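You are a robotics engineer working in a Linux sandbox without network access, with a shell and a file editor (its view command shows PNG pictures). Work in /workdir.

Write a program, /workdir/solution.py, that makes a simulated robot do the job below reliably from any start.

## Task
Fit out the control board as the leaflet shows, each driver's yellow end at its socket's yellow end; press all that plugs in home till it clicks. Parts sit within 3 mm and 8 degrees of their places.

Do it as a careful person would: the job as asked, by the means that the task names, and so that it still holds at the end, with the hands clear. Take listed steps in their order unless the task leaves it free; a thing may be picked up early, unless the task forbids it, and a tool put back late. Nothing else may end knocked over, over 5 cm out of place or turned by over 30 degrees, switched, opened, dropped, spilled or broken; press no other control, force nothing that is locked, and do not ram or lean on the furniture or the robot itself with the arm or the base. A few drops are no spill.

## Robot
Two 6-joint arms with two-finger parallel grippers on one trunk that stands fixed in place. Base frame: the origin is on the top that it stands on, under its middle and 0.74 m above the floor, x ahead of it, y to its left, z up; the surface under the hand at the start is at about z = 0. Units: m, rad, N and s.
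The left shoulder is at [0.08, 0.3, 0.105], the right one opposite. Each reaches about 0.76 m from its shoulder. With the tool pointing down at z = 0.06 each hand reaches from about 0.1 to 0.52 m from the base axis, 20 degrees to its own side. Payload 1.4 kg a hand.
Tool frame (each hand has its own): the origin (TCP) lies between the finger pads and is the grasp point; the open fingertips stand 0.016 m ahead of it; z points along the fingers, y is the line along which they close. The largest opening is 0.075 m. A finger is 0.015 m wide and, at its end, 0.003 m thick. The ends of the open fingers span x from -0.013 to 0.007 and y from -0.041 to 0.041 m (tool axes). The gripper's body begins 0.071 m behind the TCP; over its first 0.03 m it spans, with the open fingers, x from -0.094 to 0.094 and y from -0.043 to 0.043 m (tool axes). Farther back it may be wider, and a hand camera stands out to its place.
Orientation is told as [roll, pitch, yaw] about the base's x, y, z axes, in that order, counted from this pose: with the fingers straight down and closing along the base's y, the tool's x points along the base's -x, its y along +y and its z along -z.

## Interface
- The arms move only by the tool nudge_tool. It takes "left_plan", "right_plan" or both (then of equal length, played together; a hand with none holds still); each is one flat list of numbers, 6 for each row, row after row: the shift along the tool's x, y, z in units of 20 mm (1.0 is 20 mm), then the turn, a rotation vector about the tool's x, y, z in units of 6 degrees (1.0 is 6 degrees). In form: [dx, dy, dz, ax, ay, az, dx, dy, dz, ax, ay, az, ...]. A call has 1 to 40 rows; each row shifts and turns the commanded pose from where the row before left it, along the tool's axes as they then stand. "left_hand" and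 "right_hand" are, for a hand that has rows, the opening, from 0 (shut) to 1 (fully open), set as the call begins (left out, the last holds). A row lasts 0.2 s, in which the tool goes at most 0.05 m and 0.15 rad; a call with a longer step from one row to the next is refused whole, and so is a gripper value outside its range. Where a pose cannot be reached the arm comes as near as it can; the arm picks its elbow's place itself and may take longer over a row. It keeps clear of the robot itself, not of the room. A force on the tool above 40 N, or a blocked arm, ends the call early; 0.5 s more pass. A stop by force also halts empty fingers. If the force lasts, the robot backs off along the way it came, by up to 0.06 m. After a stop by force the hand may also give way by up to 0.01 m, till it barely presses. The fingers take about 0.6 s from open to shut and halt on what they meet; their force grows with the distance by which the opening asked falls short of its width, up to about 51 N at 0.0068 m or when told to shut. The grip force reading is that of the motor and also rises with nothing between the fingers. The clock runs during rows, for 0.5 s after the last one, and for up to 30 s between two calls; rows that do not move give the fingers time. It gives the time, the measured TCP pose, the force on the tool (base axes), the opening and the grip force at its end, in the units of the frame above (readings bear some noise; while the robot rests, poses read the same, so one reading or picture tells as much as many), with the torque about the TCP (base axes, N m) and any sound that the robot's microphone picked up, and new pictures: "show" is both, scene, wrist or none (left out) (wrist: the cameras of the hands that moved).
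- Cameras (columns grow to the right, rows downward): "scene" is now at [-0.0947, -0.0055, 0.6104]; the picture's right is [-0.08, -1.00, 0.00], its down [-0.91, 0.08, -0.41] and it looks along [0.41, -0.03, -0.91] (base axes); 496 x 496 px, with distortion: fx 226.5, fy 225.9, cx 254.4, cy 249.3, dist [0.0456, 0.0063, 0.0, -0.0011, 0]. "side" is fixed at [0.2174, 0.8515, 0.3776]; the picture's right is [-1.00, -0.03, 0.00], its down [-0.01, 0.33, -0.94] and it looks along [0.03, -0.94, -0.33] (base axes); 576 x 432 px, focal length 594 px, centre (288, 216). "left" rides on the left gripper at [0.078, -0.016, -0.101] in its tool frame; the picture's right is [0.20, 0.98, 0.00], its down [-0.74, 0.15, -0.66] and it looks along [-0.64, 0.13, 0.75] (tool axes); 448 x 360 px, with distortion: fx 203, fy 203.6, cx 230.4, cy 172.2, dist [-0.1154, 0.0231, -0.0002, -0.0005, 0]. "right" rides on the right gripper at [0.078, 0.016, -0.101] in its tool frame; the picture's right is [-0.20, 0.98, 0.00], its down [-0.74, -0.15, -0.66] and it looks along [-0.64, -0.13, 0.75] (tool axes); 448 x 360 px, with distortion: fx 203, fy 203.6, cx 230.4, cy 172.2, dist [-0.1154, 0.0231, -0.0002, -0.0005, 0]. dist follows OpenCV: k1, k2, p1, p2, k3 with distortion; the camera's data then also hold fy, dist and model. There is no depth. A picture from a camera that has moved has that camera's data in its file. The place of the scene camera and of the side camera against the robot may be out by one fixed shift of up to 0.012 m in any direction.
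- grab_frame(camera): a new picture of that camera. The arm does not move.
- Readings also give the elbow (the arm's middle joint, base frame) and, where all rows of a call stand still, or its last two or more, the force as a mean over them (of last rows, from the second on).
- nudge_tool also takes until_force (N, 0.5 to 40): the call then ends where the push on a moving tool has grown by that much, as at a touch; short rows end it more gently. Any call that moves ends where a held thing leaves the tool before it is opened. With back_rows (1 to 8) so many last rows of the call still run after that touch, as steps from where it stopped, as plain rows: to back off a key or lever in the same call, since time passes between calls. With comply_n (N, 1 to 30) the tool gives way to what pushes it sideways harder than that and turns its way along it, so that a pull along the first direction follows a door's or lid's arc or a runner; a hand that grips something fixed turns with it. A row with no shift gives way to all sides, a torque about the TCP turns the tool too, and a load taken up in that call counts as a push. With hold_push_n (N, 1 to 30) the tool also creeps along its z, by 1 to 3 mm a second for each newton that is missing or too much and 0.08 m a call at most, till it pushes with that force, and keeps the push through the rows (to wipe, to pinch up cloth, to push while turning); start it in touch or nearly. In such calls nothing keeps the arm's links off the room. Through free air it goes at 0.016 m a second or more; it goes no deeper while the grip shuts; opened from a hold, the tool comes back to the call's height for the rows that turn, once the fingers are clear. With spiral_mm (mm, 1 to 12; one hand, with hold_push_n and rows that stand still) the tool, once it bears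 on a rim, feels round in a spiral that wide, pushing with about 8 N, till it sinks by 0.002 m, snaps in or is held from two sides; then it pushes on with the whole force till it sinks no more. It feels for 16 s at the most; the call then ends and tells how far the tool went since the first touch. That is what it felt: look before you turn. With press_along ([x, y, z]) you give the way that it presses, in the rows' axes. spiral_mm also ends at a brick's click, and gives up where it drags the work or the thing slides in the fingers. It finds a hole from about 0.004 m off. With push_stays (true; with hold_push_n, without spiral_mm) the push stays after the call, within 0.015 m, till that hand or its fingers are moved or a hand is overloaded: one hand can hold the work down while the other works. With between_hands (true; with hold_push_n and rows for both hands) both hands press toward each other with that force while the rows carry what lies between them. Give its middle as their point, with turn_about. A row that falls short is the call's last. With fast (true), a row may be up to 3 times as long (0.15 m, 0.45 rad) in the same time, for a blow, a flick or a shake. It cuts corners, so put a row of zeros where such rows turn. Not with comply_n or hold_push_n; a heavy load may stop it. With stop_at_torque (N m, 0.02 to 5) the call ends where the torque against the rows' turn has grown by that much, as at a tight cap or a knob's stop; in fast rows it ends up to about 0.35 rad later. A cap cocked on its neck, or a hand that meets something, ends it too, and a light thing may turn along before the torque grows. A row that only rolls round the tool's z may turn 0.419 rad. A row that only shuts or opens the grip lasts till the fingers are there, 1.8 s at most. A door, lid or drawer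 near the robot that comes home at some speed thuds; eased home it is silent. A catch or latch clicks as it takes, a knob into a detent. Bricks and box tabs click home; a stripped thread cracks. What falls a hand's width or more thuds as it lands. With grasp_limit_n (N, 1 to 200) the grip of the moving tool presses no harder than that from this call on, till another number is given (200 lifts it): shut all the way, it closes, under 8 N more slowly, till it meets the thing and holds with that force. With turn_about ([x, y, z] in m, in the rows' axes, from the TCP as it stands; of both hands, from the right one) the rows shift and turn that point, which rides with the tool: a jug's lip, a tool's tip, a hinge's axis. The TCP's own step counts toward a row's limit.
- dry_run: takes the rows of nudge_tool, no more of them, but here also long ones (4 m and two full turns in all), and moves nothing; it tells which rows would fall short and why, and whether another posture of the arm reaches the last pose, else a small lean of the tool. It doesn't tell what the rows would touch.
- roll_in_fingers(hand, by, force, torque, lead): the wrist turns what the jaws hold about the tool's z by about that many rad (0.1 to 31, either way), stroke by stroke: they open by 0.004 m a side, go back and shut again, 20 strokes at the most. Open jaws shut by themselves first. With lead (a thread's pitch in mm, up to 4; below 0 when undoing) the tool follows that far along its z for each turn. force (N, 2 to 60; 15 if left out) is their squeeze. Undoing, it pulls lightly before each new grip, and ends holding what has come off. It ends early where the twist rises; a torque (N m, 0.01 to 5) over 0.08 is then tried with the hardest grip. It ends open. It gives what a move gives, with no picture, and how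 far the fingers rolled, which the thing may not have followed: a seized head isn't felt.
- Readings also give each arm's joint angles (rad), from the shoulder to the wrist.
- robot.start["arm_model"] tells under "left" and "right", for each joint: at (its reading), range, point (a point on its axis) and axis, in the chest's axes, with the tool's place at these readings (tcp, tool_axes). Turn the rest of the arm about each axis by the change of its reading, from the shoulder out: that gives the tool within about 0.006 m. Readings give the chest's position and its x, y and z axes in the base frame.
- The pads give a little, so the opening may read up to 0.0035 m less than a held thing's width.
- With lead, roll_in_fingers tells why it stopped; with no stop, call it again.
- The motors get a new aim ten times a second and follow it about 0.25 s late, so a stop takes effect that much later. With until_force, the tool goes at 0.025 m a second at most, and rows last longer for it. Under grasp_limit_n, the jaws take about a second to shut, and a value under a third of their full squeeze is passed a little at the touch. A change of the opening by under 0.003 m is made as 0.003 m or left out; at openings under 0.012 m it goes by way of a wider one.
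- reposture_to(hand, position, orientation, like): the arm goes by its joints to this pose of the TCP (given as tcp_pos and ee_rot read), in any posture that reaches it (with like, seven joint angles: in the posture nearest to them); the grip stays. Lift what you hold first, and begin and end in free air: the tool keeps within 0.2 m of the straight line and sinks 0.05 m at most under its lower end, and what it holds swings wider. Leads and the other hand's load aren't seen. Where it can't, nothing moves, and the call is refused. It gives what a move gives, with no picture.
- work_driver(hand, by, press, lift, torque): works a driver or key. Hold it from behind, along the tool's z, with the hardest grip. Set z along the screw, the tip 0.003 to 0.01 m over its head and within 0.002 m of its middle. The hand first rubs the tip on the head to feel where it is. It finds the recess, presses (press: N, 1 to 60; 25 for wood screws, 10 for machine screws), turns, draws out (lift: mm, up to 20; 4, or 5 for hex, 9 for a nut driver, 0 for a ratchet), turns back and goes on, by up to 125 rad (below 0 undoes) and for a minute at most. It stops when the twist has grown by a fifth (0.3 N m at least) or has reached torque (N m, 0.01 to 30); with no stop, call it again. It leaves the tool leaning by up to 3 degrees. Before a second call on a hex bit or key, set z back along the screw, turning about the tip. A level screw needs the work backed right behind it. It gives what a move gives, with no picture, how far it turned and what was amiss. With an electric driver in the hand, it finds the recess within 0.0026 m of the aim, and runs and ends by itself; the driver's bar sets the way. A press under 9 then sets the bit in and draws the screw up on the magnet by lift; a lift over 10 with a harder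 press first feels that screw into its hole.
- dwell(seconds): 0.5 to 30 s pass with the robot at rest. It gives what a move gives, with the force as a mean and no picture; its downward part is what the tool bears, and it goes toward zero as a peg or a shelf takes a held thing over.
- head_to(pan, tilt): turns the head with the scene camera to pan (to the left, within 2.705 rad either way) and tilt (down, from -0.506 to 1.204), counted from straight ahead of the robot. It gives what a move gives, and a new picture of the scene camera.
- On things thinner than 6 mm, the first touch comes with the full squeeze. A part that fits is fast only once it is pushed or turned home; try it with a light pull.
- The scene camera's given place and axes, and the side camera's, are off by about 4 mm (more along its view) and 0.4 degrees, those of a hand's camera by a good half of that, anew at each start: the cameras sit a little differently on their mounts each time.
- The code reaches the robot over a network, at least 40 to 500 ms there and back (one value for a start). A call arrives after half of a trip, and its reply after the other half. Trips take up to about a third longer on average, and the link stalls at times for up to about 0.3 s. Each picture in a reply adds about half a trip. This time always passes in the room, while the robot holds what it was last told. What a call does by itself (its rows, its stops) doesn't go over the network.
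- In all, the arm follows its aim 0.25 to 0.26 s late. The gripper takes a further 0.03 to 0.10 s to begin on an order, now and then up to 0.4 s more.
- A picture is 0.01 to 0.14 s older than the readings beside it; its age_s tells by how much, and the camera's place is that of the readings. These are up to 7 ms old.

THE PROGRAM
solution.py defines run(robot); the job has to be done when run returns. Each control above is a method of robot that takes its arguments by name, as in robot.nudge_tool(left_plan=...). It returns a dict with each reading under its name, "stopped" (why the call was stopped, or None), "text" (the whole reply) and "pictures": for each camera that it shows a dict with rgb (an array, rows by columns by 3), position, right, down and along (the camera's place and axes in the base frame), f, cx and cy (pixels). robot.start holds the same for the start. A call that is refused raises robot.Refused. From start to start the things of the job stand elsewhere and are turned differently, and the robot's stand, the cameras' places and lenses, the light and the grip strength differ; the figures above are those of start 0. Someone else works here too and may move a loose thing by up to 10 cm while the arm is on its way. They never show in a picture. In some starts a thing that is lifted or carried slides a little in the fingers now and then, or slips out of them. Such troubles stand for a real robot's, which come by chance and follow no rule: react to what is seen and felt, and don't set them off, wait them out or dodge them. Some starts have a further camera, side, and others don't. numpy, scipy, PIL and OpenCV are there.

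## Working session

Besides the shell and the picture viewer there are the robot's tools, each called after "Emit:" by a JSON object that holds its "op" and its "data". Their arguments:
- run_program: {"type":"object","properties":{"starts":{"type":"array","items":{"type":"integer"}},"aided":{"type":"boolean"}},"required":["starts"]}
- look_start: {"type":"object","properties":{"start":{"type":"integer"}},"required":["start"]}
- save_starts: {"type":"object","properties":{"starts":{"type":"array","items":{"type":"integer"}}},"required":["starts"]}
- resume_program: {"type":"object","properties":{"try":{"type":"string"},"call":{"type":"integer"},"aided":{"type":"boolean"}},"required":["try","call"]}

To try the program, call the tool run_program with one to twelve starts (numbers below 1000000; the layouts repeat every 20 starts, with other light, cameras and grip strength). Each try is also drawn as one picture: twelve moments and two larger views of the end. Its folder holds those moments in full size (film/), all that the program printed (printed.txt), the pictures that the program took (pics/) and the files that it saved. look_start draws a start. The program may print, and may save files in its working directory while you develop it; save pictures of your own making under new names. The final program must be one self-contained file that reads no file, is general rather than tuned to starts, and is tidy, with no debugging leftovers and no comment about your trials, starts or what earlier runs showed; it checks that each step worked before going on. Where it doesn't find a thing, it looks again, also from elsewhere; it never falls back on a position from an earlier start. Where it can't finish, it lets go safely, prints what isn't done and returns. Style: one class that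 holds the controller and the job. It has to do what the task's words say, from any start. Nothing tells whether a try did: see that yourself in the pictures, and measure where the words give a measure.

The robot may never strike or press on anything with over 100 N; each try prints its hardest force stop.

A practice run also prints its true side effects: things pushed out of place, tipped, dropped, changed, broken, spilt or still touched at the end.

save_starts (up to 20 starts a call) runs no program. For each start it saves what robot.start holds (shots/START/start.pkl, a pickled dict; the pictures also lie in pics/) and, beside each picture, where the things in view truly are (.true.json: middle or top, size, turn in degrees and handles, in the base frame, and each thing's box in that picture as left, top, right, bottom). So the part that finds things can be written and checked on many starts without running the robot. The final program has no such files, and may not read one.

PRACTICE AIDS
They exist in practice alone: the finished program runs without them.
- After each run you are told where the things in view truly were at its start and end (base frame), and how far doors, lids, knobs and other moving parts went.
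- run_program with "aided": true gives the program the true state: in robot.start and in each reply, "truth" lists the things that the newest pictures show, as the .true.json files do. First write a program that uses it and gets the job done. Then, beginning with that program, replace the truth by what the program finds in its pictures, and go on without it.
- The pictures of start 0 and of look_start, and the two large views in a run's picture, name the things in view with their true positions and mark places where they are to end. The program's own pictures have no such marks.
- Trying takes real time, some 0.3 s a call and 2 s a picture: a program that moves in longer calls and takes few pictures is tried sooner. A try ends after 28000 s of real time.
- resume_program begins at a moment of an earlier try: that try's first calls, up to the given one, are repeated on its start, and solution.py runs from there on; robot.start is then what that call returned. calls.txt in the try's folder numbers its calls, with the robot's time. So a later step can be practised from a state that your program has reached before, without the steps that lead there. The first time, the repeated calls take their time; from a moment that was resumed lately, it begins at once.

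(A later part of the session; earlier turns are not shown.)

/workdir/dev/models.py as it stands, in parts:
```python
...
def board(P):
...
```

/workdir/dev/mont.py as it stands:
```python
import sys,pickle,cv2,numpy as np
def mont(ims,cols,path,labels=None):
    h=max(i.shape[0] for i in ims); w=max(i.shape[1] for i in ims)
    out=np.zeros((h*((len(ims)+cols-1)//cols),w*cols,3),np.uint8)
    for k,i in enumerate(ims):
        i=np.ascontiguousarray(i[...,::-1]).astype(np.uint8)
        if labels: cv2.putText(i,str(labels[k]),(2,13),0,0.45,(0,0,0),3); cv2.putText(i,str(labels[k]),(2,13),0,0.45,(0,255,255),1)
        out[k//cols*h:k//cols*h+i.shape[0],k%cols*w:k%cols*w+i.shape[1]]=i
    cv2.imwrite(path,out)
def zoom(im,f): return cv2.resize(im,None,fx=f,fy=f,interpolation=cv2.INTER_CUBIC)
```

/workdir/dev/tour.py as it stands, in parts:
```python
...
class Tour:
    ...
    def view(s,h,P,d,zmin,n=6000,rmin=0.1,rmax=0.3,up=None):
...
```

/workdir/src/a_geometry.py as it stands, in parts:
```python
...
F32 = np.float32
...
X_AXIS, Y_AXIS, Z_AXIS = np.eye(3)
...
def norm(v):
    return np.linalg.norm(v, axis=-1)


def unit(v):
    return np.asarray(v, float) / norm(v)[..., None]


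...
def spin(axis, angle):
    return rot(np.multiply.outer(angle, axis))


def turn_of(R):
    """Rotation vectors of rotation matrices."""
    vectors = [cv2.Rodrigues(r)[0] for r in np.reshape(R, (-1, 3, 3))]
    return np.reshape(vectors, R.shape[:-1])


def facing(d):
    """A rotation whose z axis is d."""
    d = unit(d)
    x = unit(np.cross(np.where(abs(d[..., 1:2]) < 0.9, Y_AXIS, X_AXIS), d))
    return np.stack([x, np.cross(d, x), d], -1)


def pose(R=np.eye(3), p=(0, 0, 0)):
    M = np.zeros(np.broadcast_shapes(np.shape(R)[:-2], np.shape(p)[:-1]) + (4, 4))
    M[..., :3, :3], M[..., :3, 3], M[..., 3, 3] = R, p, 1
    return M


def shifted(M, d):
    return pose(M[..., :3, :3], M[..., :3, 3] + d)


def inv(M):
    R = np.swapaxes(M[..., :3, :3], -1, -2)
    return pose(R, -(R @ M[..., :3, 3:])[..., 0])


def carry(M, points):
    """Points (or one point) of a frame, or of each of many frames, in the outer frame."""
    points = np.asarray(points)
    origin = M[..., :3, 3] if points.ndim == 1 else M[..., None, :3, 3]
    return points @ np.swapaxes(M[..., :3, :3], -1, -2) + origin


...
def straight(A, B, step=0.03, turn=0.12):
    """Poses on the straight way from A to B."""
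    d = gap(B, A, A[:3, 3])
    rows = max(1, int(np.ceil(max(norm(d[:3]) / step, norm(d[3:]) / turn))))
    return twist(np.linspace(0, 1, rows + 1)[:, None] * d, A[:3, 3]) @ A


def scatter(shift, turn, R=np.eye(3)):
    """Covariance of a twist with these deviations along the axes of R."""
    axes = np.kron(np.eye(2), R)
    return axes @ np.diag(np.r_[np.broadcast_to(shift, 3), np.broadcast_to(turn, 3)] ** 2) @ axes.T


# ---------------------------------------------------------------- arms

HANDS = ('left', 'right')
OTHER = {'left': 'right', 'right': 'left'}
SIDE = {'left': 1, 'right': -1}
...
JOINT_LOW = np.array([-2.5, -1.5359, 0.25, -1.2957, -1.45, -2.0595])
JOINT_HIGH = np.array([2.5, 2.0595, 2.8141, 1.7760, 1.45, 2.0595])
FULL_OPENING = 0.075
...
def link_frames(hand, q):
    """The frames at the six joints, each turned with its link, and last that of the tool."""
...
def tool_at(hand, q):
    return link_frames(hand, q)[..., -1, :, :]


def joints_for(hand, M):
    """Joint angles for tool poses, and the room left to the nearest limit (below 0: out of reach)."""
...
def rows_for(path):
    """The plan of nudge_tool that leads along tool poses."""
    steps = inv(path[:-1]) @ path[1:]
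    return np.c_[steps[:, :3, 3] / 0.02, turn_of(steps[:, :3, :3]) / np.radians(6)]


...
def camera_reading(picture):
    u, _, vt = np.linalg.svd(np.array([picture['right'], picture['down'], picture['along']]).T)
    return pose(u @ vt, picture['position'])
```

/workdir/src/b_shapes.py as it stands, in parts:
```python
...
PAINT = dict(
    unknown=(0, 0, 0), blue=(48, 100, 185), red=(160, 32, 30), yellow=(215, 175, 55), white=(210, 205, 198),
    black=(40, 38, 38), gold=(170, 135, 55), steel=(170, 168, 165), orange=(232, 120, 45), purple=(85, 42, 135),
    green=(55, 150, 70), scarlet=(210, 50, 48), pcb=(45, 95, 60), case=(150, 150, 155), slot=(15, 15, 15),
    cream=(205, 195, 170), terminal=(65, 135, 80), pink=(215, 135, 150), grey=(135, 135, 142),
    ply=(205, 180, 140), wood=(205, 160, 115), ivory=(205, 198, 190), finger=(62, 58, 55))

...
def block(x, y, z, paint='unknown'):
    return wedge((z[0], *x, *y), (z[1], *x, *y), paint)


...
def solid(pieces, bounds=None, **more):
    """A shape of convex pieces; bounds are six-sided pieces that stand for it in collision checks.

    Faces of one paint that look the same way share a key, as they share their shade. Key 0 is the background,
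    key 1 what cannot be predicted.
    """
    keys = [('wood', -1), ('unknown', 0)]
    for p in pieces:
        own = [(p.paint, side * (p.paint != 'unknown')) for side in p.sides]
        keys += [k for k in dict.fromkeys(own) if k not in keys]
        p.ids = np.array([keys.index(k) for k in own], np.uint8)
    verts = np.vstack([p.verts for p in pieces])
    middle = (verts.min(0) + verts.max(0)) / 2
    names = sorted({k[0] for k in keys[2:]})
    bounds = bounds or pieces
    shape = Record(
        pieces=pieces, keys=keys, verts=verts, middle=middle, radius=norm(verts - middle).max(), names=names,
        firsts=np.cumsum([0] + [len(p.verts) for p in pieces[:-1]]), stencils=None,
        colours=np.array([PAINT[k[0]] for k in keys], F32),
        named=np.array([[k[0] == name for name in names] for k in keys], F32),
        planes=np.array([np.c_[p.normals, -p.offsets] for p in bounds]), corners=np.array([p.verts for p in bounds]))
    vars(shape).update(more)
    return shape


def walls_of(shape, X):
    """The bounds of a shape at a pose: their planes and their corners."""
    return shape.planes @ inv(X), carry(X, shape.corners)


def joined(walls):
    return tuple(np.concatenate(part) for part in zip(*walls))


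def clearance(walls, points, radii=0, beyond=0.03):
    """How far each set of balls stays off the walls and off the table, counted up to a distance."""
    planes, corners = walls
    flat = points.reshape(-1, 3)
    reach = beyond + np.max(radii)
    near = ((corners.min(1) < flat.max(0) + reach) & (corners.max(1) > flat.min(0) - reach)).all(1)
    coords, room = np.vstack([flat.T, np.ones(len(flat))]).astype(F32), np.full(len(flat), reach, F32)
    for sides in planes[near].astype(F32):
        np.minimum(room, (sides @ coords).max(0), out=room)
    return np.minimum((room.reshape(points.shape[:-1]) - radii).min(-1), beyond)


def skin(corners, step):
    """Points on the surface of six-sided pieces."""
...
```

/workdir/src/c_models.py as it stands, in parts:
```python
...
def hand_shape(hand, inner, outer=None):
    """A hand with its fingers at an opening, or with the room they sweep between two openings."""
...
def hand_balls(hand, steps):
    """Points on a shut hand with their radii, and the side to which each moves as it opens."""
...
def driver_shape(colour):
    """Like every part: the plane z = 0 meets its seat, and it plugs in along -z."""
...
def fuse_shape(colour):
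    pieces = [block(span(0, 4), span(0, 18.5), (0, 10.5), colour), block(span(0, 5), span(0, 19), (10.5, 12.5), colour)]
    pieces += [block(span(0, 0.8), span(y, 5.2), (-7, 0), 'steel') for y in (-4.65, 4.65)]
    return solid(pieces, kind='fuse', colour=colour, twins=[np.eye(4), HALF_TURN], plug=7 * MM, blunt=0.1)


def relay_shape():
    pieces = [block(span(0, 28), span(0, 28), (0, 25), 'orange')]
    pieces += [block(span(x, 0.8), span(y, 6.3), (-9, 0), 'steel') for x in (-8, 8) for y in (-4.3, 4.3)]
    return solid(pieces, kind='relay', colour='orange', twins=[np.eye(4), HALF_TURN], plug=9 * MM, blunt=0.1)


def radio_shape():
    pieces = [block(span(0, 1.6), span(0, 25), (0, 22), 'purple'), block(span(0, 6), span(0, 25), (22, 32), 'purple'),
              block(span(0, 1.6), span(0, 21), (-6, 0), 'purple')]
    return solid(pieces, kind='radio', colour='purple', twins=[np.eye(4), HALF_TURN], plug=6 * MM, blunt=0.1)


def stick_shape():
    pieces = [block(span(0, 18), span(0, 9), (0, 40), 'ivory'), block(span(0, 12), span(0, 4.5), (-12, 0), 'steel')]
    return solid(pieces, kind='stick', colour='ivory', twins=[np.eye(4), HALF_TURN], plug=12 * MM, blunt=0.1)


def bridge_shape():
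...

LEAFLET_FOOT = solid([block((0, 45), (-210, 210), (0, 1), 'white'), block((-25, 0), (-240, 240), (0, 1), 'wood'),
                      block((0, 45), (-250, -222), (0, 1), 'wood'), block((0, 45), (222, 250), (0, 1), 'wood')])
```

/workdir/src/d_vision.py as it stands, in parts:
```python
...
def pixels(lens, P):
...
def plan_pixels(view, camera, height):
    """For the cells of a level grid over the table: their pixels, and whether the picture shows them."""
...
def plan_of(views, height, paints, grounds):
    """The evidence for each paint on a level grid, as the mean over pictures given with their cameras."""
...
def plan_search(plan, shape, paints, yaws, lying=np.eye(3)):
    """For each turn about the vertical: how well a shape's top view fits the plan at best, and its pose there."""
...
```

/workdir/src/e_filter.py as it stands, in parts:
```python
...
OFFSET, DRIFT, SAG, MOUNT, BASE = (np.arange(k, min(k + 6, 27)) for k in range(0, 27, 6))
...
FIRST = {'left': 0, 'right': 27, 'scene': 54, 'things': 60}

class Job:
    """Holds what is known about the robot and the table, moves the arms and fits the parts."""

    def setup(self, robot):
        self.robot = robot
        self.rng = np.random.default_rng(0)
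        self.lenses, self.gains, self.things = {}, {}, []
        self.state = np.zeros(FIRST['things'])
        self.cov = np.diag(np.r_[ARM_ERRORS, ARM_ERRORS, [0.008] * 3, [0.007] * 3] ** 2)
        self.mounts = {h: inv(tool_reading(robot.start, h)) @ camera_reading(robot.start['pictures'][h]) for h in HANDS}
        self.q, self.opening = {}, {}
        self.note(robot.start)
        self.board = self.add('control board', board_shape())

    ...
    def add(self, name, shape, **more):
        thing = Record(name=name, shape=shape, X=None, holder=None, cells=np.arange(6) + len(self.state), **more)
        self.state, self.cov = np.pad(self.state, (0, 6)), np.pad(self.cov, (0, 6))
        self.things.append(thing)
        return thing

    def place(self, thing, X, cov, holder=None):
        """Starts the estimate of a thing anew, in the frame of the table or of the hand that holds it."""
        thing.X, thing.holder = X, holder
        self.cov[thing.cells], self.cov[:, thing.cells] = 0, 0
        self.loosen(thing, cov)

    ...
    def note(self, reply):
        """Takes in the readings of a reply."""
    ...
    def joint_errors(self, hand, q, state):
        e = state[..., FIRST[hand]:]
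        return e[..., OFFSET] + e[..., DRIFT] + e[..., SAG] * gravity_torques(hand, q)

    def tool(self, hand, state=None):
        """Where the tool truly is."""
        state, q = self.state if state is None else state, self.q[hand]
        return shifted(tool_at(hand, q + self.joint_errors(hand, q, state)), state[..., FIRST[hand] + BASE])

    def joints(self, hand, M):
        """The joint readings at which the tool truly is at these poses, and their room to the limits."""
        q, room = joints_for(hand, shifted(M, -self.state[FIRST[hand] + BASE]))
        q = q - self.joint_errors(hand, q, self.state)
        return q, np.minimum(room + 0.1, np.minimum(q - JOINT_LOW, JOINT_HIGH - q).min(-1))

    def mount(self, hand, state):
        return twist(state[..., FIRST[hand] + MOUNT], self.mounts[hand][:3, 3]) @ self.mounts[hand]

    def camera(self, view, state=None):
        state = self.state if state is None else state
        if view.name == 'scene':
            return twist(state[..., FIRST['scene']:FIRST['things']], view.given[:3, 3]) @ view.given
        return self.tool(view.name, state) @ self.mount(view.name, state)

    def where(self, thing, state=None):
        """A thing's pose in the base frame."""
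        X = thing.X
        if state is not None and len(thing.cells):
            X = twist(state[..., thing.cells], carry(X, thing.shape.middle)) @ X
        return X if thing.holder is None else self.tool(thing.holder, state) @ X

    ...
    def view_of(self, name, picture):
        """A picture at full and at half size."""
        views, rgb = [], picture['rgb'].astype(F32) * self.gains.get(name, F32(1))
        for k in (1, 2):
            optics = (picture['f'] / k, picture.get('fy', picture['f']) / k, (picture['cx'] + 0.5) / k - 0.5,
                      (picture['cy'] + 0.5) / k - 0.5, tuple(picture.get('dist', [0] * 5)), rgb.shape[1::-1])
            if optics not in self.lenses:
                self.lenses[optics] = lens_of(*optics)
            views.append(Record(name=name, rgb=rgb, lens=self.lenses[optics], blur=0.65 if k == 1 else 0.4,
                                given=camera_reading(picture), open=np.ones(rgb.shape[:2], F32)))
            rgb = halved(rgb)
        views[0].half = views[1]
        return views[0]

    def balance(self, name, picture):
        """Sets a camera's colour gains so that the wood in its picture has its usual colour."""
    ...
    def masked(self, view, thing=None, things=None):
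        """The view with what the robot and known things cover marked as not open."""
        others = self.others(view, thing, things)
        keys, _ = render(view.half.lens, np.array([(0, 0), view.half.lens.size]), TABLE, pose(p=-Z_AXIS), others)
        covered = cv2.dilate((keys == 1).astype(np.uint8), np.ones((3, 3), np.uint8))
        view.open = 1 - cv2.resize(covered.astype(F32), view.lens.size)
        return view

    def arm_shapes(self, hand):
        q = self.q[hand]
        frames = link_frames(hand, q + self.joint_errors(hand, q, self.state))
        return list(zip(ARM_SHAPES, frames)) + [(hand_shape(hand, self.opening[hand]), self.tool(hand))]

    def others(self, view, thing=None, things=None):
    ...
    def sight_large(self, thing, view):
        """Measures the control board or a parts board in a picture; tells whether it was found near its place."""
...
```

```bash
cd /workdir; cat > dev/tplan.py <<'E'
import sys,time,json; sys.path[:0]=['/workdir/src','/workdir/dev']
from e_filter import *
from mont import *
import pickle
ims=[]
for s in (0,7,16,3,9,12):
    st=pickle.load(open(f'/workdir/shots/{s}/start.pkl','rb')); j=Job(); j.setup(Record(start=st))
    j.balance('scene',st['pictures']['scene'])
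    v=j.masked(j.view_of('scene',st['pictures']['scene'])); px,sh=plan_pixels(v,j.camera(v),.019)
    im=cv2.remap(v.rgb,px,None,cv2.INTER_LINEAR)*(.4+.6*sh[...,None])
    ims.append(np.clip(im,0,255).transpose(1,0,2)[::-1,::-1])
mont(ims,2,'v/a.png')
im=cv2.imread('v/a.png'); cv2.imwrite('v/a.png',zoom(im,1.5))
E
python3 dev/tplan.py
```

```text
(no output)
```

View /workdir/v/a.png

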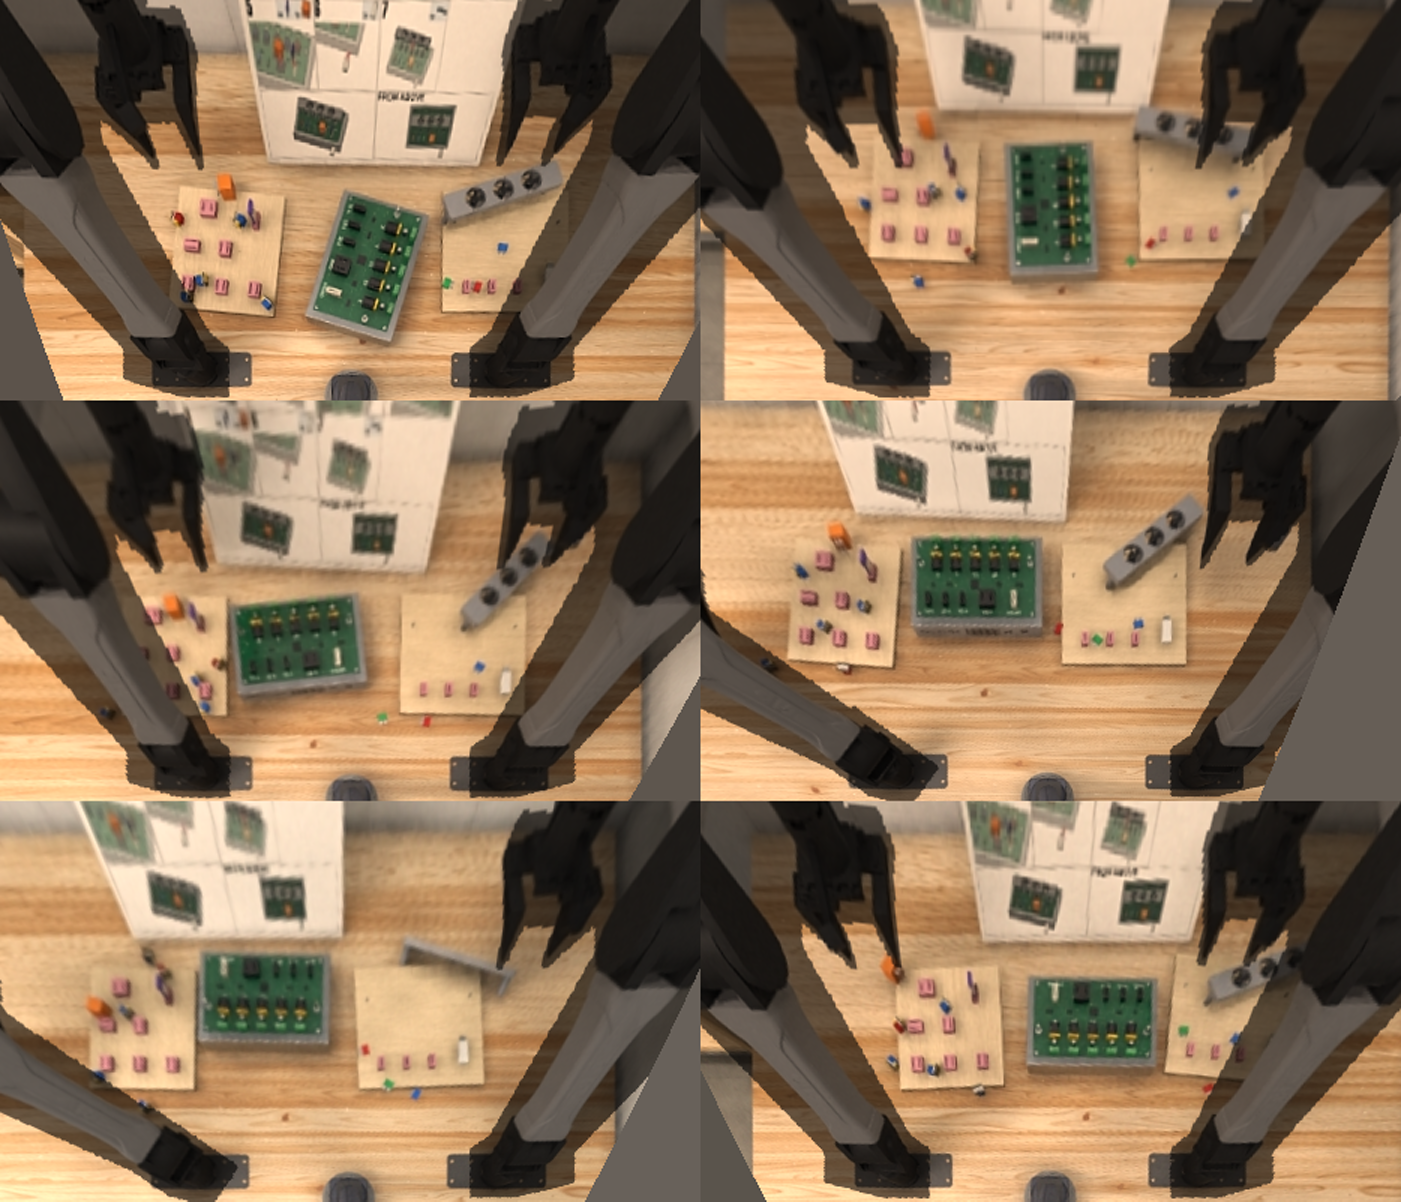

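```bash
cd /workdir; python3 - <<'E'
import re
s=open('src/e_filter.py').read()
s=s.replace('''    def tool(self, hand, state=None):
        """Where the tool truly is."""
        state, q = self.state if state is None else state, self.q[hand]
        return shifted(tool_at(hand, q + self.joint_errors(hand, q, state)), state[..., FIRST[hand] + BASE])

    def joints(self, hand, M):
        """The joint readings at which the tool truly is at these poses, and their room to the limits."""
        q, room = joints_for(hand, shifted(M, -self.state[FIRST[hand] + BASE]))
        q = q - self.joint_errors(hand, q, self.state)
        return q, np.minimum(room + 0.1, np.minimum(q - JOINT_LOW, JOINT_HIGH - q).min(-1))
''','''    def links(self, hand, q, state=None):
        """Where the links and the tool truly are at these joint readings."""
        state = self.state if state is None else state
        return shifted(link_frames(hand, q + self.joint_errors(hand, q, state)), state[..., None, FIRST[hand] + BASE])

    def tool(self, hand, state=None):
        return self.links(hand, self.q[hand], state)[..., -1, :, :]

    def joints(self, hand, M):
        """The joint readings at which the tool truly is at these poses, and their room to the limits."""
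        true, room = joints_for(hand, shifted(M, -self.state[FIRST[hand] + BASE]))
        q = true - self.joint_errors(hand, true - self.joint_errors(hand, true, self.state), self.state)
        return q, np.minimum(room, np.minimum(q - JOINT_LOW, JOINT_HIGH - q).min(-1))
''')
s=s.replace('''        return self.tool(view.name, state) @ self.mount(view.name, state)
''','''        return self.links(view.name, view.q, state)[..., -1, :, :] @ self.mount(view.name, state)
''')
s=s.replace('''given=camera_reading(picture), open=np.ones(rgb.shape[:2], F32)))''','''given=camera_reading(picture), q=self.q.get(name), open=np.ones(rgb.shape[:2], F32)))''')
s=s.replace('''        q = self.q[hand]
        frames = link_frames(hand, q + self.joint_errors(hand, q, self.state))
        return list(zip(ARM_SHAPES, frames)) + [(hand_shape(hand, self.opening[hand]), self.tool(hand))]
''','''        frames = self.links(hand, self.q[hand])
        return list(zip(ARM_SHAPES, frames)) + [(hand_shape(hand, self.opening[hand]), frames[-1])]
''')
s=s.replace('''        self.q, self.opening = {}, {}
''','''        self.q, self.opening, self.fences = {}, {}, []
        self.balls = {hand: hand_balls(hand, (0.006, 0.014, 0.035)) for hand in HANDS}
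''')
s=s.replace('''class Job:''','''class Setback(Exception):
    """A step did not work; the caller may try it again."""


class Job:''')
open('src/e_filter.py','w').write(s)
E
cat > src/f_motion.py <<'E'
from e_filter import *

JOINT_WEIGHTS = np.array([1, 1, 1, 0.7, 0.7, 0.45])
REST = np.array([0.35, -0.6, 1.75, 1.3, 0, 0])
STILL = [0.0] * 6


class Job(Job):
    # ------------------------------------------------------------ moving

    def held(self, hand):
        return next((t for t in self.things if t.holder == hand), None)

    def walls(self, hand=None, without=()):
        """All that a hand must keep clear of; with no hand, the same without the arms."""
        shapes = [(TABLE, np.eye(4)), (STAND, np.eye(4))] + self.fences + (self.arm_shapes(OTHER[hand]) if hand else [])
        shapes += [(t.shape, self.where(t)) for t in self.things
                   if t.X is not None and t not in without and t.holder in (None, OTHER.get(hand))]
        return joined([walls_of(*shape) for shape in shapes])

    def room(self, hand, q, walls, opening=None, load=True, beyond=0.03):
        """How far an arm, its hand and its load stay off the walls at these joint readings."""
        frames, balls, part = self.links(hand, q), self.balls[hand], self.held(hand)
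        points, radii = balls.points + balls.sides * (self.opening[hand] if opening is None else opening), balls.radii
        if load and part:
            points, radii = np.r_[points, carry(part.X, part.shape.skin)], np.pad(radii, (0, len(part.shape.skin)))
        room = clearance(walls, carry(frames[..., -1, :, :], points), radii, beyond)
        for link, heights, radius in ARM_BALLS:
            centres = carry(frames[..., link, :, :], np.outer(heights, Z_AXIS))
            room = np.minimum(room, clearance(walls, centres, radius, beyond))
        return room

    def nudge(self, hand, rows=STILL, opening=None, **options):
        if opening is not None:
            options[hand + '_hand'] = float(np.clip(opening / FULL_OPENING, 0, 1))
        self.note(self.robot.nudge_tool(**{hand + '_plan': np.ravel(rows).tolist()}, **options))
        return self.reply

    def follow(self, hand, q, **options):
        """Moves along joint readings that begin with the present ones; tells why it stopped early, if it did."""
        rows = rows_for(tool_at(hand, q))
        for first in range(0, len(rows), 40):
            stopped = self.nudge(hand, rows[first:first + 40], **options)['stopped']
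            if stopped:
                return stopped
        return None

    def leg(self, hand, start, end, step=0.04, turn=0.14):
        """Joint readings on the straight way between two postures, near enough to each other to be rows."""
        rows = rows_for(tool_at(hand, np.linspace(start, end, 11)))
        count = 10 * max(norm(rows[:, :3]).max() * 0.02 / step, norm(rows[:, 3:]).max() * np.radians(6) / turn)
        return np.linspace(start, end, int(count) + 2)

    def route(self, hand, goal, margin=0.022):
        """Postures that lead to the goal clear of everything, found on a lazily checked random roadmap."""
        walls, ends = self.walls(hand), np.array([self.q[hand], goal])
        end_room, end_tools = self.room(hand, ends, walls), self.links(hand, ends)[:, -1]

        def clear(q):
            corners = carry(self.links(hand, q)[:, -1], [TIP, (0.09, 0, -0.1), (-0.09, 0, -0.1)])
            away = norm(corners[:, None] - carry(end_tools, [TIP, (0.09, 0, -0.1), (-0.09, 0, -0.1)])).max(-1)
            return self.room(hand, q, walls) > np.minimum(margin, (end_room - 0.002 + 0.15 * away).min(1))

        if clear(self.leg(hand, *ends, 0.012, 0.07)).all():
            return ends
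        backed = [shifted(M, way * far) for M in end_tools for far in (0.03, 0.07)
                  for way in (Z_AXIS, -M[:3, 2], unit(Z_AXIS - M[:3, 2] + 1e-3))]
        backed, reach = self.joints(hand, np.array(backed))
        for spread in (0.35, 0.7):
            nodes = ends[0] + self.rng.random((120, 1)) * (ends[1] - ends[0]) + spread * self.rng.normal(size=(120, 6))
            nodes = np.r_[backed[reach > 0.03], np.clip(nodes, JOINT_LOW + 0.1, JOINT_HIGH - 0.1)]
            nodes = np.r_[ends, nodes[clear(nodes)][:60]]
            cost, checked = norm((nodes[:, None] - nodes) * JOINT_WEIGHTS) + 0.1, set()
            for _ in range(150):
                way = cheapest_way(cost)
                if way is None:
                    break
                for a, b in sorted(set(zip(way, way[1:])) - checked):
                    if not clear(self.leg(hand, nodes[a], nodes[b], 0.012, 0.07)).all():
                        cost[a, b] = cost[b, a] = np.inf
                        break
                    checked.add((a, b))
                else:
                    return nodes[way]
        return None

    def travel(self, hand, goal, postures=None):
        """Goes to a posture by a clear way."""
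        for _ in range(2):
            postures = self.route(hand, goal) if postures is None else postures
            if postures is None:
                raise Setback(f'the {hand} hand finds no clear way')
            path = np.concatenate([self.leg(hand, a, b) for a, b in zip(postures, postures[1:])])
            stopped, postures = self.follow(hand, path), None
            if stopped:
                raise Setback(f'the {hand} hand was stopped: {stopped}')
            if norm(rows_for(tool_at(hand, np.array([self.q[hand], goal])))[0]) < 1:
                return
        raise Setback(f'the {hand} hand falls short of its goal')

    def rest(self, hand):
        goal = REST * [SIDE[hand], 1, 1, 1, 1, 1]
        if norm(self.q[hand] - goal) > 0.2:
            self.travel(hand, goal)

    def slide(self, hand, M, step=0.015, **options):
        """Moves the tool straight to a pose."""
        q, _ = self.joints(hand, straight(self.tool(hand), M, step))
        return self.follow(hand, q, **options)

    def viewpoint(self, hand, spot, near, far, cost, rows=(-0.6, -0.25), count=4000):
        """Goes to a posture whose camera sees the spot; cost rates the directions and distances it is seen from."""
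        side, distance = unit(self.rng.normal(size=(count, 3))), self.rng.uniform(near, far, count)
        ray = np.c_[self.rng.uniform(-0.5, 0.5, count), self.rng.uniform(*rows, count), np.ones(count)]
        R = facing(-side) @ spin(Z_AXIS, self.rng.uniform(-np.pi, np.pi, count)) @ np.swapaxes(facing(ray), 1, 2)
        q, reach = self.joints(hand, pose(R, spot + side * distance[:, None]) @ inv(self.mount(hand, self.state)))
        total = cost(side, distance) + 0.25 * norm((q - self.q[hand]) * JOINT_WEIGHTS)
        order = [k for k in np.argsort(total) if reach[k] > 0.08 and np.isfinite(total[k])]
        walls, screens = self.walls(hand), self.walls(hand, [t for t in self.things if t.shape.radius < 0.05])
        for first in range(0, len(order), 25):
            some = np.array(order[first:first + 25])
            sight = spot + side[some, None] * np.linspace(0.03, distance[some], 12).T[..., None]
            for k in some[(self.room(hand, q[some], walls) > 0.02) & (clearance(screens, sight) > 0.002)][:2]:
                postures = self.route(hand, q[k])
                if postures is not None:
                    self.travel(hand, q[k], postures)
                    return side[k]
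        raise Setback(f'the {hand} camera cannot see the spot')
E
python3 - <<'E'
s=open('/workdir/src/a_geometry.py').read()
s=s.replace('''# ---------------------------------------------------------------- arms
''','''def cheapest_way(cost):
    """The cheapest chain of at most six steps from node 0 to node 1, or None."""
    total, ways = cost[0].copy(), [[0, k] for k in range(len(cost))]
    for _ in range(5):
        longer = total[:, None] + cost
        ways = [ways[j] + [k] if longer[j, k] < total[k] else ways[k] for k, j in enumerate(longer.argmin(0))]
        total = np.minimum(total, longer.min(0))
    return ways[1] if np.isfinite(total[1]) else None


# ---------------------------------------------------------------- arms
''')
open('/workdir/src/a_geometry.py','w').write(s)
s=open('/workdir/src/b_shapes.py').read()
s=s.replace('''    vars(shape).update(more)
''','''    shape.skin = skin(shape.corners, shape.radius / 6) if 'kind' in more else None
    vars(shape).update(more)
''').replace('stays off the walls and off the table, counted','stays off the walls, counted')
open('/workdir/src/b_shapes.py','w').write(s)
E
cat > dev/t2.py <<'E'
import sys,time,json; sys.path[:0]=['/workdir/src','/workdir/dev']
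from f_motion import *
import pickle
np.set_printoptions(precision=3,suppress=True,linewidth=200)
for s in range(20):
    st=pickle.load(open(f'/workdir/shots/{s}/start.pkl','rb')); print(s,st['left_tcp_pos'],st['right_tcp_pos'],st['left_ee_rot'],st.get('head pan, tilt'))
j=Job(); j.setup(Record(start=st))
print(len(j.balls['left'].points)); print(tool_at('left',REST), link_frames('left',REST)[:,:3,3])
for f in (driver_shape('blue'),fuse_shape('red'),relay_shape(),radio_shape(),stick_shape(),bridge_shape()): print(len(f.skin))
t=time.time(); print(j.route('left',REST),time.time()-t); print(j.room('left',REST,j.walls('left')))
E
python3 dev/t2.py
```

```text
0 [0.3973, 0.296, 0.112] [0.3987, -0.2964, 0.1189] [-0.007, 0.019, -0.002] [-0.084, 1.143]
1 [0.3977, 0.2961, 0.1124] [0.3984, -0.2965, 0.1188] [-0.005, 0.016, 0.0] [-0.113, 0.932]
2 [0.397, 0.2965, 0.1122] [0.399, -0.2971, 0.1188] [-0.005, 0.021, 0.0] [-0.07, 1.075]
3 [0.2343, 0.609, 0.1031] [0.3966, -0.2968, 0.1256] [0.012, 0.005, 0.002] [0.236, 0.866]
4 [0.399, 0.2966, 0.1105] [0.3989, -0.2963, 0.1172] [-0.005, 0.014, 0.0] [0.044, 0.995]
5 [0.3975, 0.2967, 0.1119] [0.3986, -0.2966, 0.1193] [-0.005, 0.019, 0.002] [0.033, 0.958]
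6 [0.3982, 0.2962, 0.1127] [0.3983, -0.2959, 0.119] [-0.007, 0.015, 0.0] [0.218, 1.0]
7 [0.3967, 0.2967, 0.1184] [0.3994, -0.2963, 0.1186] [-0.003, 0.021, 0.002] [-0.003, 1.03]
8 [0.3968, 0.2964, 0.1124] [0.399, -0.2962, 0.119] [-0.005, 0.022, -0.002] [0.07, 0.935]
9 [0.2283, 0.6153, 0.1009] [0.4001, -0.2967, 0.1169] [0.021, -0.005, 0.005] [0.195, 0.874]
10 [0.3969, 0.2966, 0.1121] [0.3987, -0.2967, 0.1188] [-0.004, 0.023, 0.002] [-0.012, 1.0]
11 [0.3972, 0.2961, 0.1098] [0.3999, -0.2968, 0.1166] [-0.007, 0.019, -0.002] [-0.091, 0.958]
12 [0.3947, 0.2962, 0.1213] [0.3959, -0.2966, 0.1248] [-0.007, 0.031, 0.0] [-0.136, 0.997]
13 [0.3982, 0.2963, 0.1125] [0.3982, -0.2965, 0.1191] [-0.005, 0.017, 0.003] [0.122, 1.03]
14 [0.3985, 0.2962, 0.1125] [0.3987, -0.2969, 0.1191] [-0.005, 0.016, 0.001] [0.023, 0.988]
15 [0.3984, 0.2969, 0.1122] [0.3979, -0.2966, 0.1196] [-0.002, 0.012, 0.002] [0.04, 1.033]
16 [0.3987, 0.2962, 0.112] [0.398, -0.2969, 0.1188] [-0.007, 0.014, 0.0] [0.162, 0.93]
17 [0.3971, 0.2962, 0.1046] [0.3993, -0.2964, 0.1225] [-0.007, 0.02, 0.0] [-0.12, 0.951]
18 [0.3985, 0.2964, 0.1122] [0.3981, -0.2963, 0.119] [-0.005, 0.014, 0.002] [0.157, 0.81]
19 [0.3979, 0.2959, 0.1128] [0.3984, -0.297, 0.1192] [-0.007, 0.016, 0.0] [-0.166, 0.997]
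552
[[-0.724 -0.343  0.599  0.267]
 [-0.264  0.939  0.219  0.376]
 [-0.638  0.    -0.77   0.213]
 [ 0.     0.     0.     1.   ]] [[ 0.06   0.3    0.105]
 [ 0.079  0.307  0.105]
 [-0.061  0.256  0.323]
 [ 0.155  0.335  0.426]
 [ 0.199  0.351  0.369]
 [ 0.199  0.351  0.369]
 [ 0.267  0.376  0.213]]
572
308
364
238
158
128
[[-0.008  0.445  1.09   1.623  0.007 -0.008]
 [ 0.35  -0.6    1.75   1.3    0.     0.   ]] 0.003756284713745117
0.029999997466802597
```

```bash
cd /workdir; cat > dev/tcol.py <<'E'
import sys,time,json; sys.path[:0]=['/workdir/src','/workdir/dev']
from f_motion import *
import pickle
np.set_printoptions(precision=0,suppress=True,linewidth=200)
for s in range(20):
    st=pickle.load(open(f'/workdir/shots/{s}/start.pkl','rb')); j=Job(); j.setup(Record(start=st))
    tr=json.load(open(f'/workdir/shots/{s}/pics/000_scene.true.json'))['things']
    j.balance('scene',st['pictures']['scene']); v=j.masked(j.view_of('scene',st['pictures']['scene']))
    def col(P,q=50):
        px=pixels(v.lens,carry(inv(j.camera(v)),P)).round().astype(int); return np.percentile(v.rgb[px[:,1],px[:,0]],q,0)
    out=[]
    for t in tr:
        X=pose(spin(Z_AXIS,np.radians(t['yaw'])),[*t['centre'][:2],0])
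        if t['name']=='leaflet': out.append(col(carry(X,np.c_[np.linspace(-.18,.18,30),[-.085]*30,[.016]*30])))
        if t['name']=='parts board': out.append(col(carry(X,np.c_[np.linspace(-.08,.08,30),[-.035]*30,[.009]*30])))
        if t['name']=='control board': b=X
        if t['name']=='leaflet': lf=X
    c=carry(inv(lf)@b,[[x,y,0] for x in (-.125,.125) for y in (-.085,.085)])
    print(s,*out,'gap',(-.0965-c[:,1].max())*1e3//1, (lf[:2,3]-b[:2,3])*1e3)
E
python3 dev/tcol.py
```

```text
0 [221. 180. 131.] [237. 191. 141.] [217. 187. 159.] gap 77.0 [317. -13.]
1 [211. 171. 125.] [236. 189. 141.] [200. 173. 147.] gap 73.0 [302.  34.]
2 [237. 197. 150.] [216. 180. 136.] [193. 173. 152.] gap 30.0 [239.  29.]
3 [233. 192. 144.] [235. 191. 145.] gap 29.0 [215. -75.]
4 [244. 195. 142.] [231. 188. 135.] [214. 186. 159.] gap 107.0 [338.  29.]
5 [236. 188. 141.] [219. 178. 130.] [201. 173. 148.] gap 99.0 [321.   6.]
6 [233. 193. 146.] [244. 202. 151.] [204. 179. 155.] gap 31.0 [270. -57.]
7 [221. 178. 132.] [241. 191. 146.] [209. 178. 151.] gap 88.0 [316.  17.]
8 [231. 189. 143.] [222. 182. 134.] [214. 187. 162.] gap 74.0 [319.   4.]
9 [240. 201. 151.] [248. 208. 157.] gap 98.0 [ 279. -120.]
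10 [237. 194. 146.] [216. 179. 134.] [200. 177. 153.] gap 71.0 [255.   6.]
11 [226. 182. 138.] [218. 180. 134.] [207. 182. 157.] gap 58.0 [281.   3.]
12 [212. 175. 130.] [239. 194. 145.] [204. 178. 152.] gap 97.0 [281.   8.]
13 [233. 191. 142.] [230. 190. 141.] [181. 158. 134.] gap 41.0 [279. -14.]
14 [253. 209. 161.] [242. 202. 152.] [235. 210. 187.] gap 80.0 [309.  80.]
15 [232. 190. 141.] [225. 184. 137.] [206. 181. 156.] gap 64.0 [249. -25.]
16 [218. 177. 140.] [237. 193. 142.] [213. 187. 161.] gap 71.0 [269. -47.]
17 [232. 189. 139.] [214. 176. 130.] [206. 181. 157.] gap 77.0 [262. -19.]
18 [235. 190. 145.] [227. 184. 139.] [160. 137. 117.] gap 26.0 [254.  23.]
19 [216. 174. 126.] [234. 189. 138.] [228. 199. 171.] gap 44.0 [292.  -9.]
```

```bash
cd /workdir; sed -i "s/ply=(205, 180, 140)/ply=(225, 186, 140), paper=(218, 193, 166)/" src/b_shapes.py; python3 - <<'E'
s=open('/workdir/src/c_models.py').read()
s=s[:s.index('LEAFLET_FOOT')]+'''LEAFLET_FOOT = solid([block((0, 30), (-212, 212), (0, 1), 'paper'), block((-20, 0), (-240, 240), (0, 1), 'wood'),
                      block((0, 30), (-245, -222), (0, 1), 'wood'), block((0, 30), (222, 245), (0, 1), 'wood')])
'''
open('/workdir/src/c_models.py','w').write(s)
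E
cat > dev/tleaf.py <<'E'
import sys,time,json; sys.path[:0]=['/workdir/src','/workdir/dev']
from f_motion import *
from mont import *
import pickle
np.set_printoptions(precision=0,suppress=True,linewidth=200); ims=[]
for s in range(20):
    st=pickle.load(open(f'/workdir/shots/{s}/start.pkl','rb')); j=Job(); j.setup(Record(start=st)); j.log=lambda *a:None
    tr=sum([json.load(open(f'/workdir/shots/{s}/pics/000_{c}.true.json'))['things'] for c in ('scene','left','right')],[])
    j.balance('scene',st['pictures']['scene']); v=j.masked(j.view_of('scene',st['pictures']['scene'])); V=[(v,j.camera(v))]
    P=['pcb','black','yellow','case']; f=plan_search(plan_of(V,.043,P,[PAINT['wood'],PAINT['ply'],PAINT['paper']]),j.board.shape,P,np.arange(60)*np.pi/30)
    j.place(j.board,f[0][1],scatter([.01,.01,1e-4],[5e-4,5e-4,.05])); ok=j.sight_large(j.board,v); V=[(j.masked(v),j.camera(v))]
    plan=plan_of(V,0,['paper'],[PAINT['wood'],PAINT['ply']]); plan=np.clip(plan*3,-1,1)
    x=np.arange(PLAN_LOW[0],PLAN_HIGH[0],PLAN_CELL); plan[:,x<j.board.X[0,3]+.06]=0
    ims.append(np.repeat(plan*127+128,3,-1).transpose(1,0,2)[::-1,::-1])
    f=plan_search(np.concatenate([plan,-plan],-1),LEAFLET_FOOT,['paper','wood'],np.radians(np.arange(-20,21,2)))
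    X=f[0][1]@pose(p=[.0965,0,0]); t=[t for t in tr if t['name']=='leaflet']
    print(s,ok,int(f[0][0]),X[:2,3]*1e3,*([(X[:3,3]-t[0]['centre'])[:2]*1e3,round(np.degrees(turn_of(X[:3,:3])[2])-90-t[0]['yaw'])] if t else []))
mont(ims[:9],3,'v/a.png')
E
python3 dev/tleaf.py
```

```text
0 True 8856 [527. 306.] [-38. 349.] 21
1 True 6424 [500. 290.] [-168.  306.] -4
2 True 4588 [ 585. -407.] [ -45. -467.] -11
3 True 8938 [ 641. -255.]
4 True 7933 [326. 104.] [-248.   59.] 0
5 True 7616 [385.   5.] [-238.  -40.] 2
6 True 6263 [ 514. -419.] [ -54. -471.] -6
7 True 6717 [463. 265.] [-212.  249.] -7
8 True 6542 [416.  56.] [-249.   16.] 4
9 True 9963 [ 573. -239.]
10 True 4552 [437. 283.] [-183.  292.] -21
11 True 6747 [678. 411.] [ 11. 485.] 12
12 True 7618 [470. 266.] [-149.  339.] 0
13 True 7350 [ 665. -324.] [ -11. -426.] 13
14 True 6989 [ 536. -368.] [ -83. -455.] -16
15 True 3854 [ 691. -479.] [  27. -489.] -17
16 True 5846 [ 424. -262.] [-146. -318.] 3
17 True 5793 [433. 278.] [-144.  312.] -5
18 True 6086 [ 715. -368.] [  34. -477.] -8
19 True 8804 [410. 239.] [-163.  319.] -1
```

View /workdir/v/a.png

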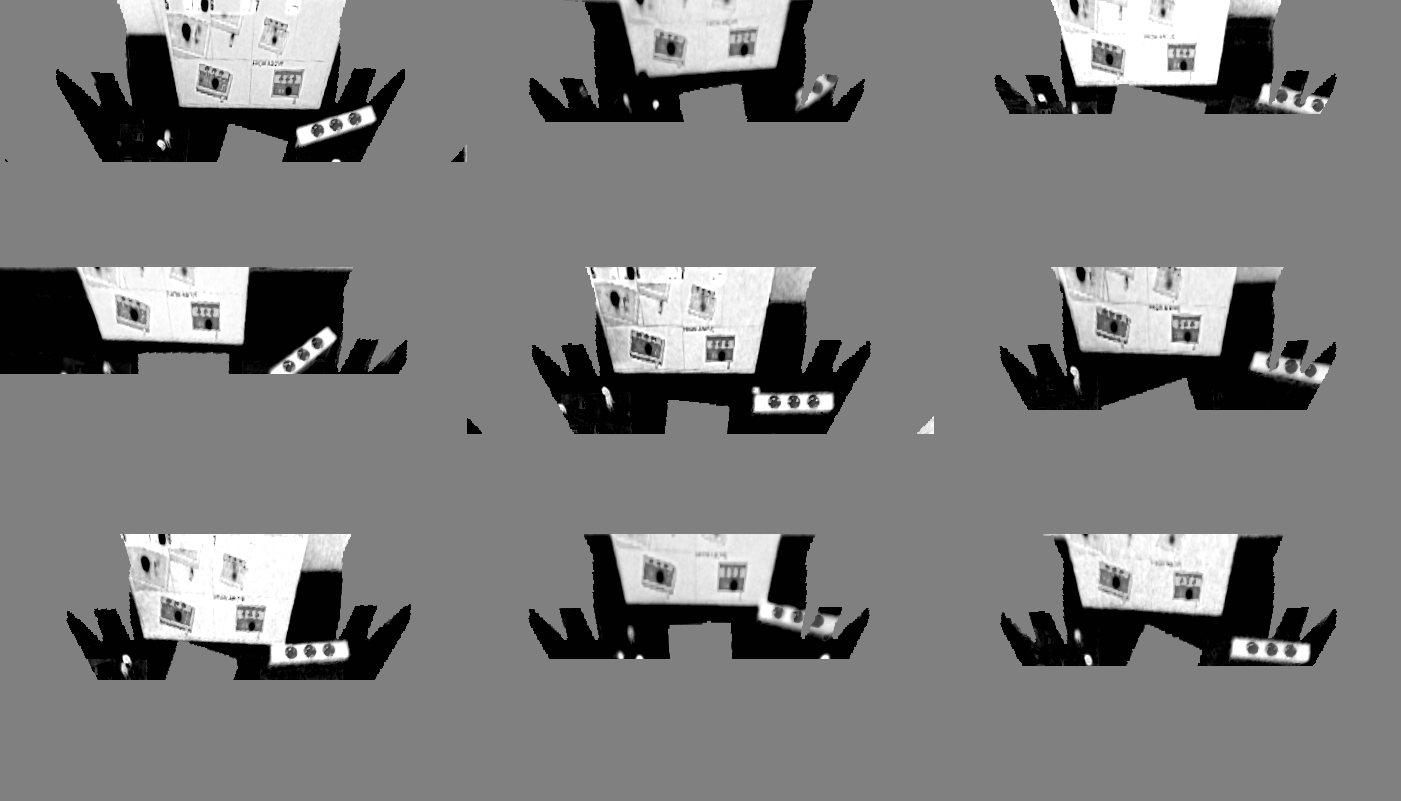

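```bash
cd /workdir; sed -i "s/named=np.array(\[\[k\[0\] == name for name in names\] for k in keys\], F32)/named=np.array([[paint == name and side >= 0 for name in names] for paint, side in keys], F32)/" src/b_shapes.py; python3 dev/tleaf.py
```

```text
0 True 1962 [572. -52.] [ 7. -9.] 1
1 True 1802 [679. -13.] [11.  3.] 0
2 True 2154 [641.  62.] [11.  2.] -1
3 True 2186 [670. 179.]
4 True 2043 [578.  47.] [4. 2.] 0
5 True 1894 [637.  47.] [14.  2.] 0
6 True 1892 [574.  53.] [6. 1.] 0
7 True 1692 [686.  11.] [10. -5.] 1
8 True 2007 [664.  41.] [0. 1.] 0
9 True 2330 [629. 230.]
10 True 2134 [629.  -7.] [9. 2.] -1
11 True 2094 [676. -67.] [9. 7.] 0
12 True 2087 [629. -70.] [10.  3.] 0
13 True 1781 [679. 101.] [ 3. -1.] 1
14 True 2246 [616.  86.] [-3. -1.] 0
15 True 2073 [667.  14.] [3. 4.] 1
16 True 1980 [571.  50.] [ 0. -6.] 1
17 True 2232 [580. -37.] [ 3. -3.] 1
18 True 1509 [692. 107.] [10. -2.] 0
19 True 1981 [577. -88.] [ 4. -8.] 1
```

```bash
cd /workdir; df -h . | tail -1; ls runs/006_start0 runs/006_start0/pics | head -40; head -c 1500 runs/006_start0/calls.txt; du -sh runs; cat solution.py | head -50
```

```text
/dev/vda        252G  1.6G   80G   2% /
runs/006_start0:
calls.txt
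film
film.png
log.pkl
pics
printed.txt
solution.py

runs/006_start0/pics:
000_left.json
000_left.png
000_right.json
000_right.png
000_scene.json
000_scene.png
000_side.json
000_side.png
011_right.json
011_right.png
011_scene.json
011_scene.png
012_right.json
012_right.png
012_scene.json
012_scene.png
013_right.json
013_right.png
013_scene.json
013_scene.png
026_right.json
026_right.png
026_scene.json
026_scene.png
027_right.json
027_right.png
027_scene.json
027_scene.png
028_right.json
028_right.png
1 3.5 s nudge_tool
2 7.3 s nudge_tool
3 9.2 s nudge_tool
4 9.3 s dry_run
5 10.3 s nudge_tool
6 11.4 s nudge_tool
7 12.4 s nudge_tool
8 13.4 s nudge_tool
9 14.4 s nudge_tool
10 15.6 s nudge_tool
11 16.7 s nudge_tool
12 18.9 s nudge_tool
13 25.0 s nudge_tool
14 30.1 s nudge_tool
15 31.9 s nudge_tool
16 32.0 s dry_run
17 33.1 s nudge_tool
18 34.1 s nudge_tool
19 35.1 s nudge_tool
20 36.2 s nudge_tool
21 37.2 s nudge_tool
22 38.3 s nudge_tool
23 39.5 s nudge_tool
24 41.6 s nudge_tool
127M	runs
import sys; sys.path.insert(0,'/workdir/dev')
from tour import *
np.set_printoptions(precision=3,suppress=True,linewidth=200)
def G(z,x,tip):
    z,x=unit(z),unit(x); return T(np.stack([x,np.cross(z,x),z],-1),np.array(tip)/1e3-z*0.0155-x*0.0015)
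def run(robot):
    s=Tour(robot); rng=np.random.default_rng(0); print(robot.start['text'][:300])
    cases=[('perp',G([-1,0,0],[0,0,1],[-3,0,5]),20,G([0,0,-1],[0,1,0],[0,-3,8]),13),
           ('opp',G([0,0,1],[0,1,0],[0,0,4]),15,G([0,0,-1],[0,1,0],[0,-3,8]),13)]
    for name,gl,wl,gr,wr in cases:
        n=200000; X=np.tile(np.eye(4),(n,1,1)); X[:,:3,:3]=Rot.random(n,random_state=1).as_matrix(); X[:,:3,3]=rng.uniform([.22,-.05,.16],[.34,.05,.26],(n,3))
        back=T(None,[0,0,-.06]); m=np.min([ik('left',X@gl)[1],ik('right',X@gr)[1],ik('left',X@gl@back)[1],ik('right',X@gr@back)[1]],0)
        for k in np.argsort(-m):
            if s.clear(X[k]@gl,.08) and s.clear(X[k]@gr,.08): break
        X=X[k]; print(name,'margin',m[k],(m>.15).mean(),X[:3,3],(X@gl)[:3,2],(X@gr)[:3,2])
        s.safe_go('left',X@gl@back,.08); s.safe_go('right',X@gr@back,.08)
        s.r=robot.nudge_tool(left_plan=[0,0,.5,0,0,0]*6,left_hand=wl/75); print(s.r['stopped'],ap(inv(X@gl),s.r['left_tcp_pos']))
        print(robot.dry_run(right_plan=[0,0,.25,0,0,0]*20)['text'])
        for i in range(7):
            s.r=robot.nudge_tool(right_plan=[0,0,.25,0,0,0]*2,right_hand=(wr+10)/75,show='both' if i>=4 else 'none')
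            print(i,s.r['stopped'],ap(inv(X@gr),s.r['right_tcp_pos']),ap(inv(X@gl),s.r['left_tcp_pos']),s.r['right_contact_force'])
            if i>=4: s.keep((name,i),'right')
        print(s.r['text'])
        s.r=robot.nudge_tool(right_plan=[0,0,-.5,0,0,0]*7,left_plan=[0,0,-.5,0,0,0]*7)
```

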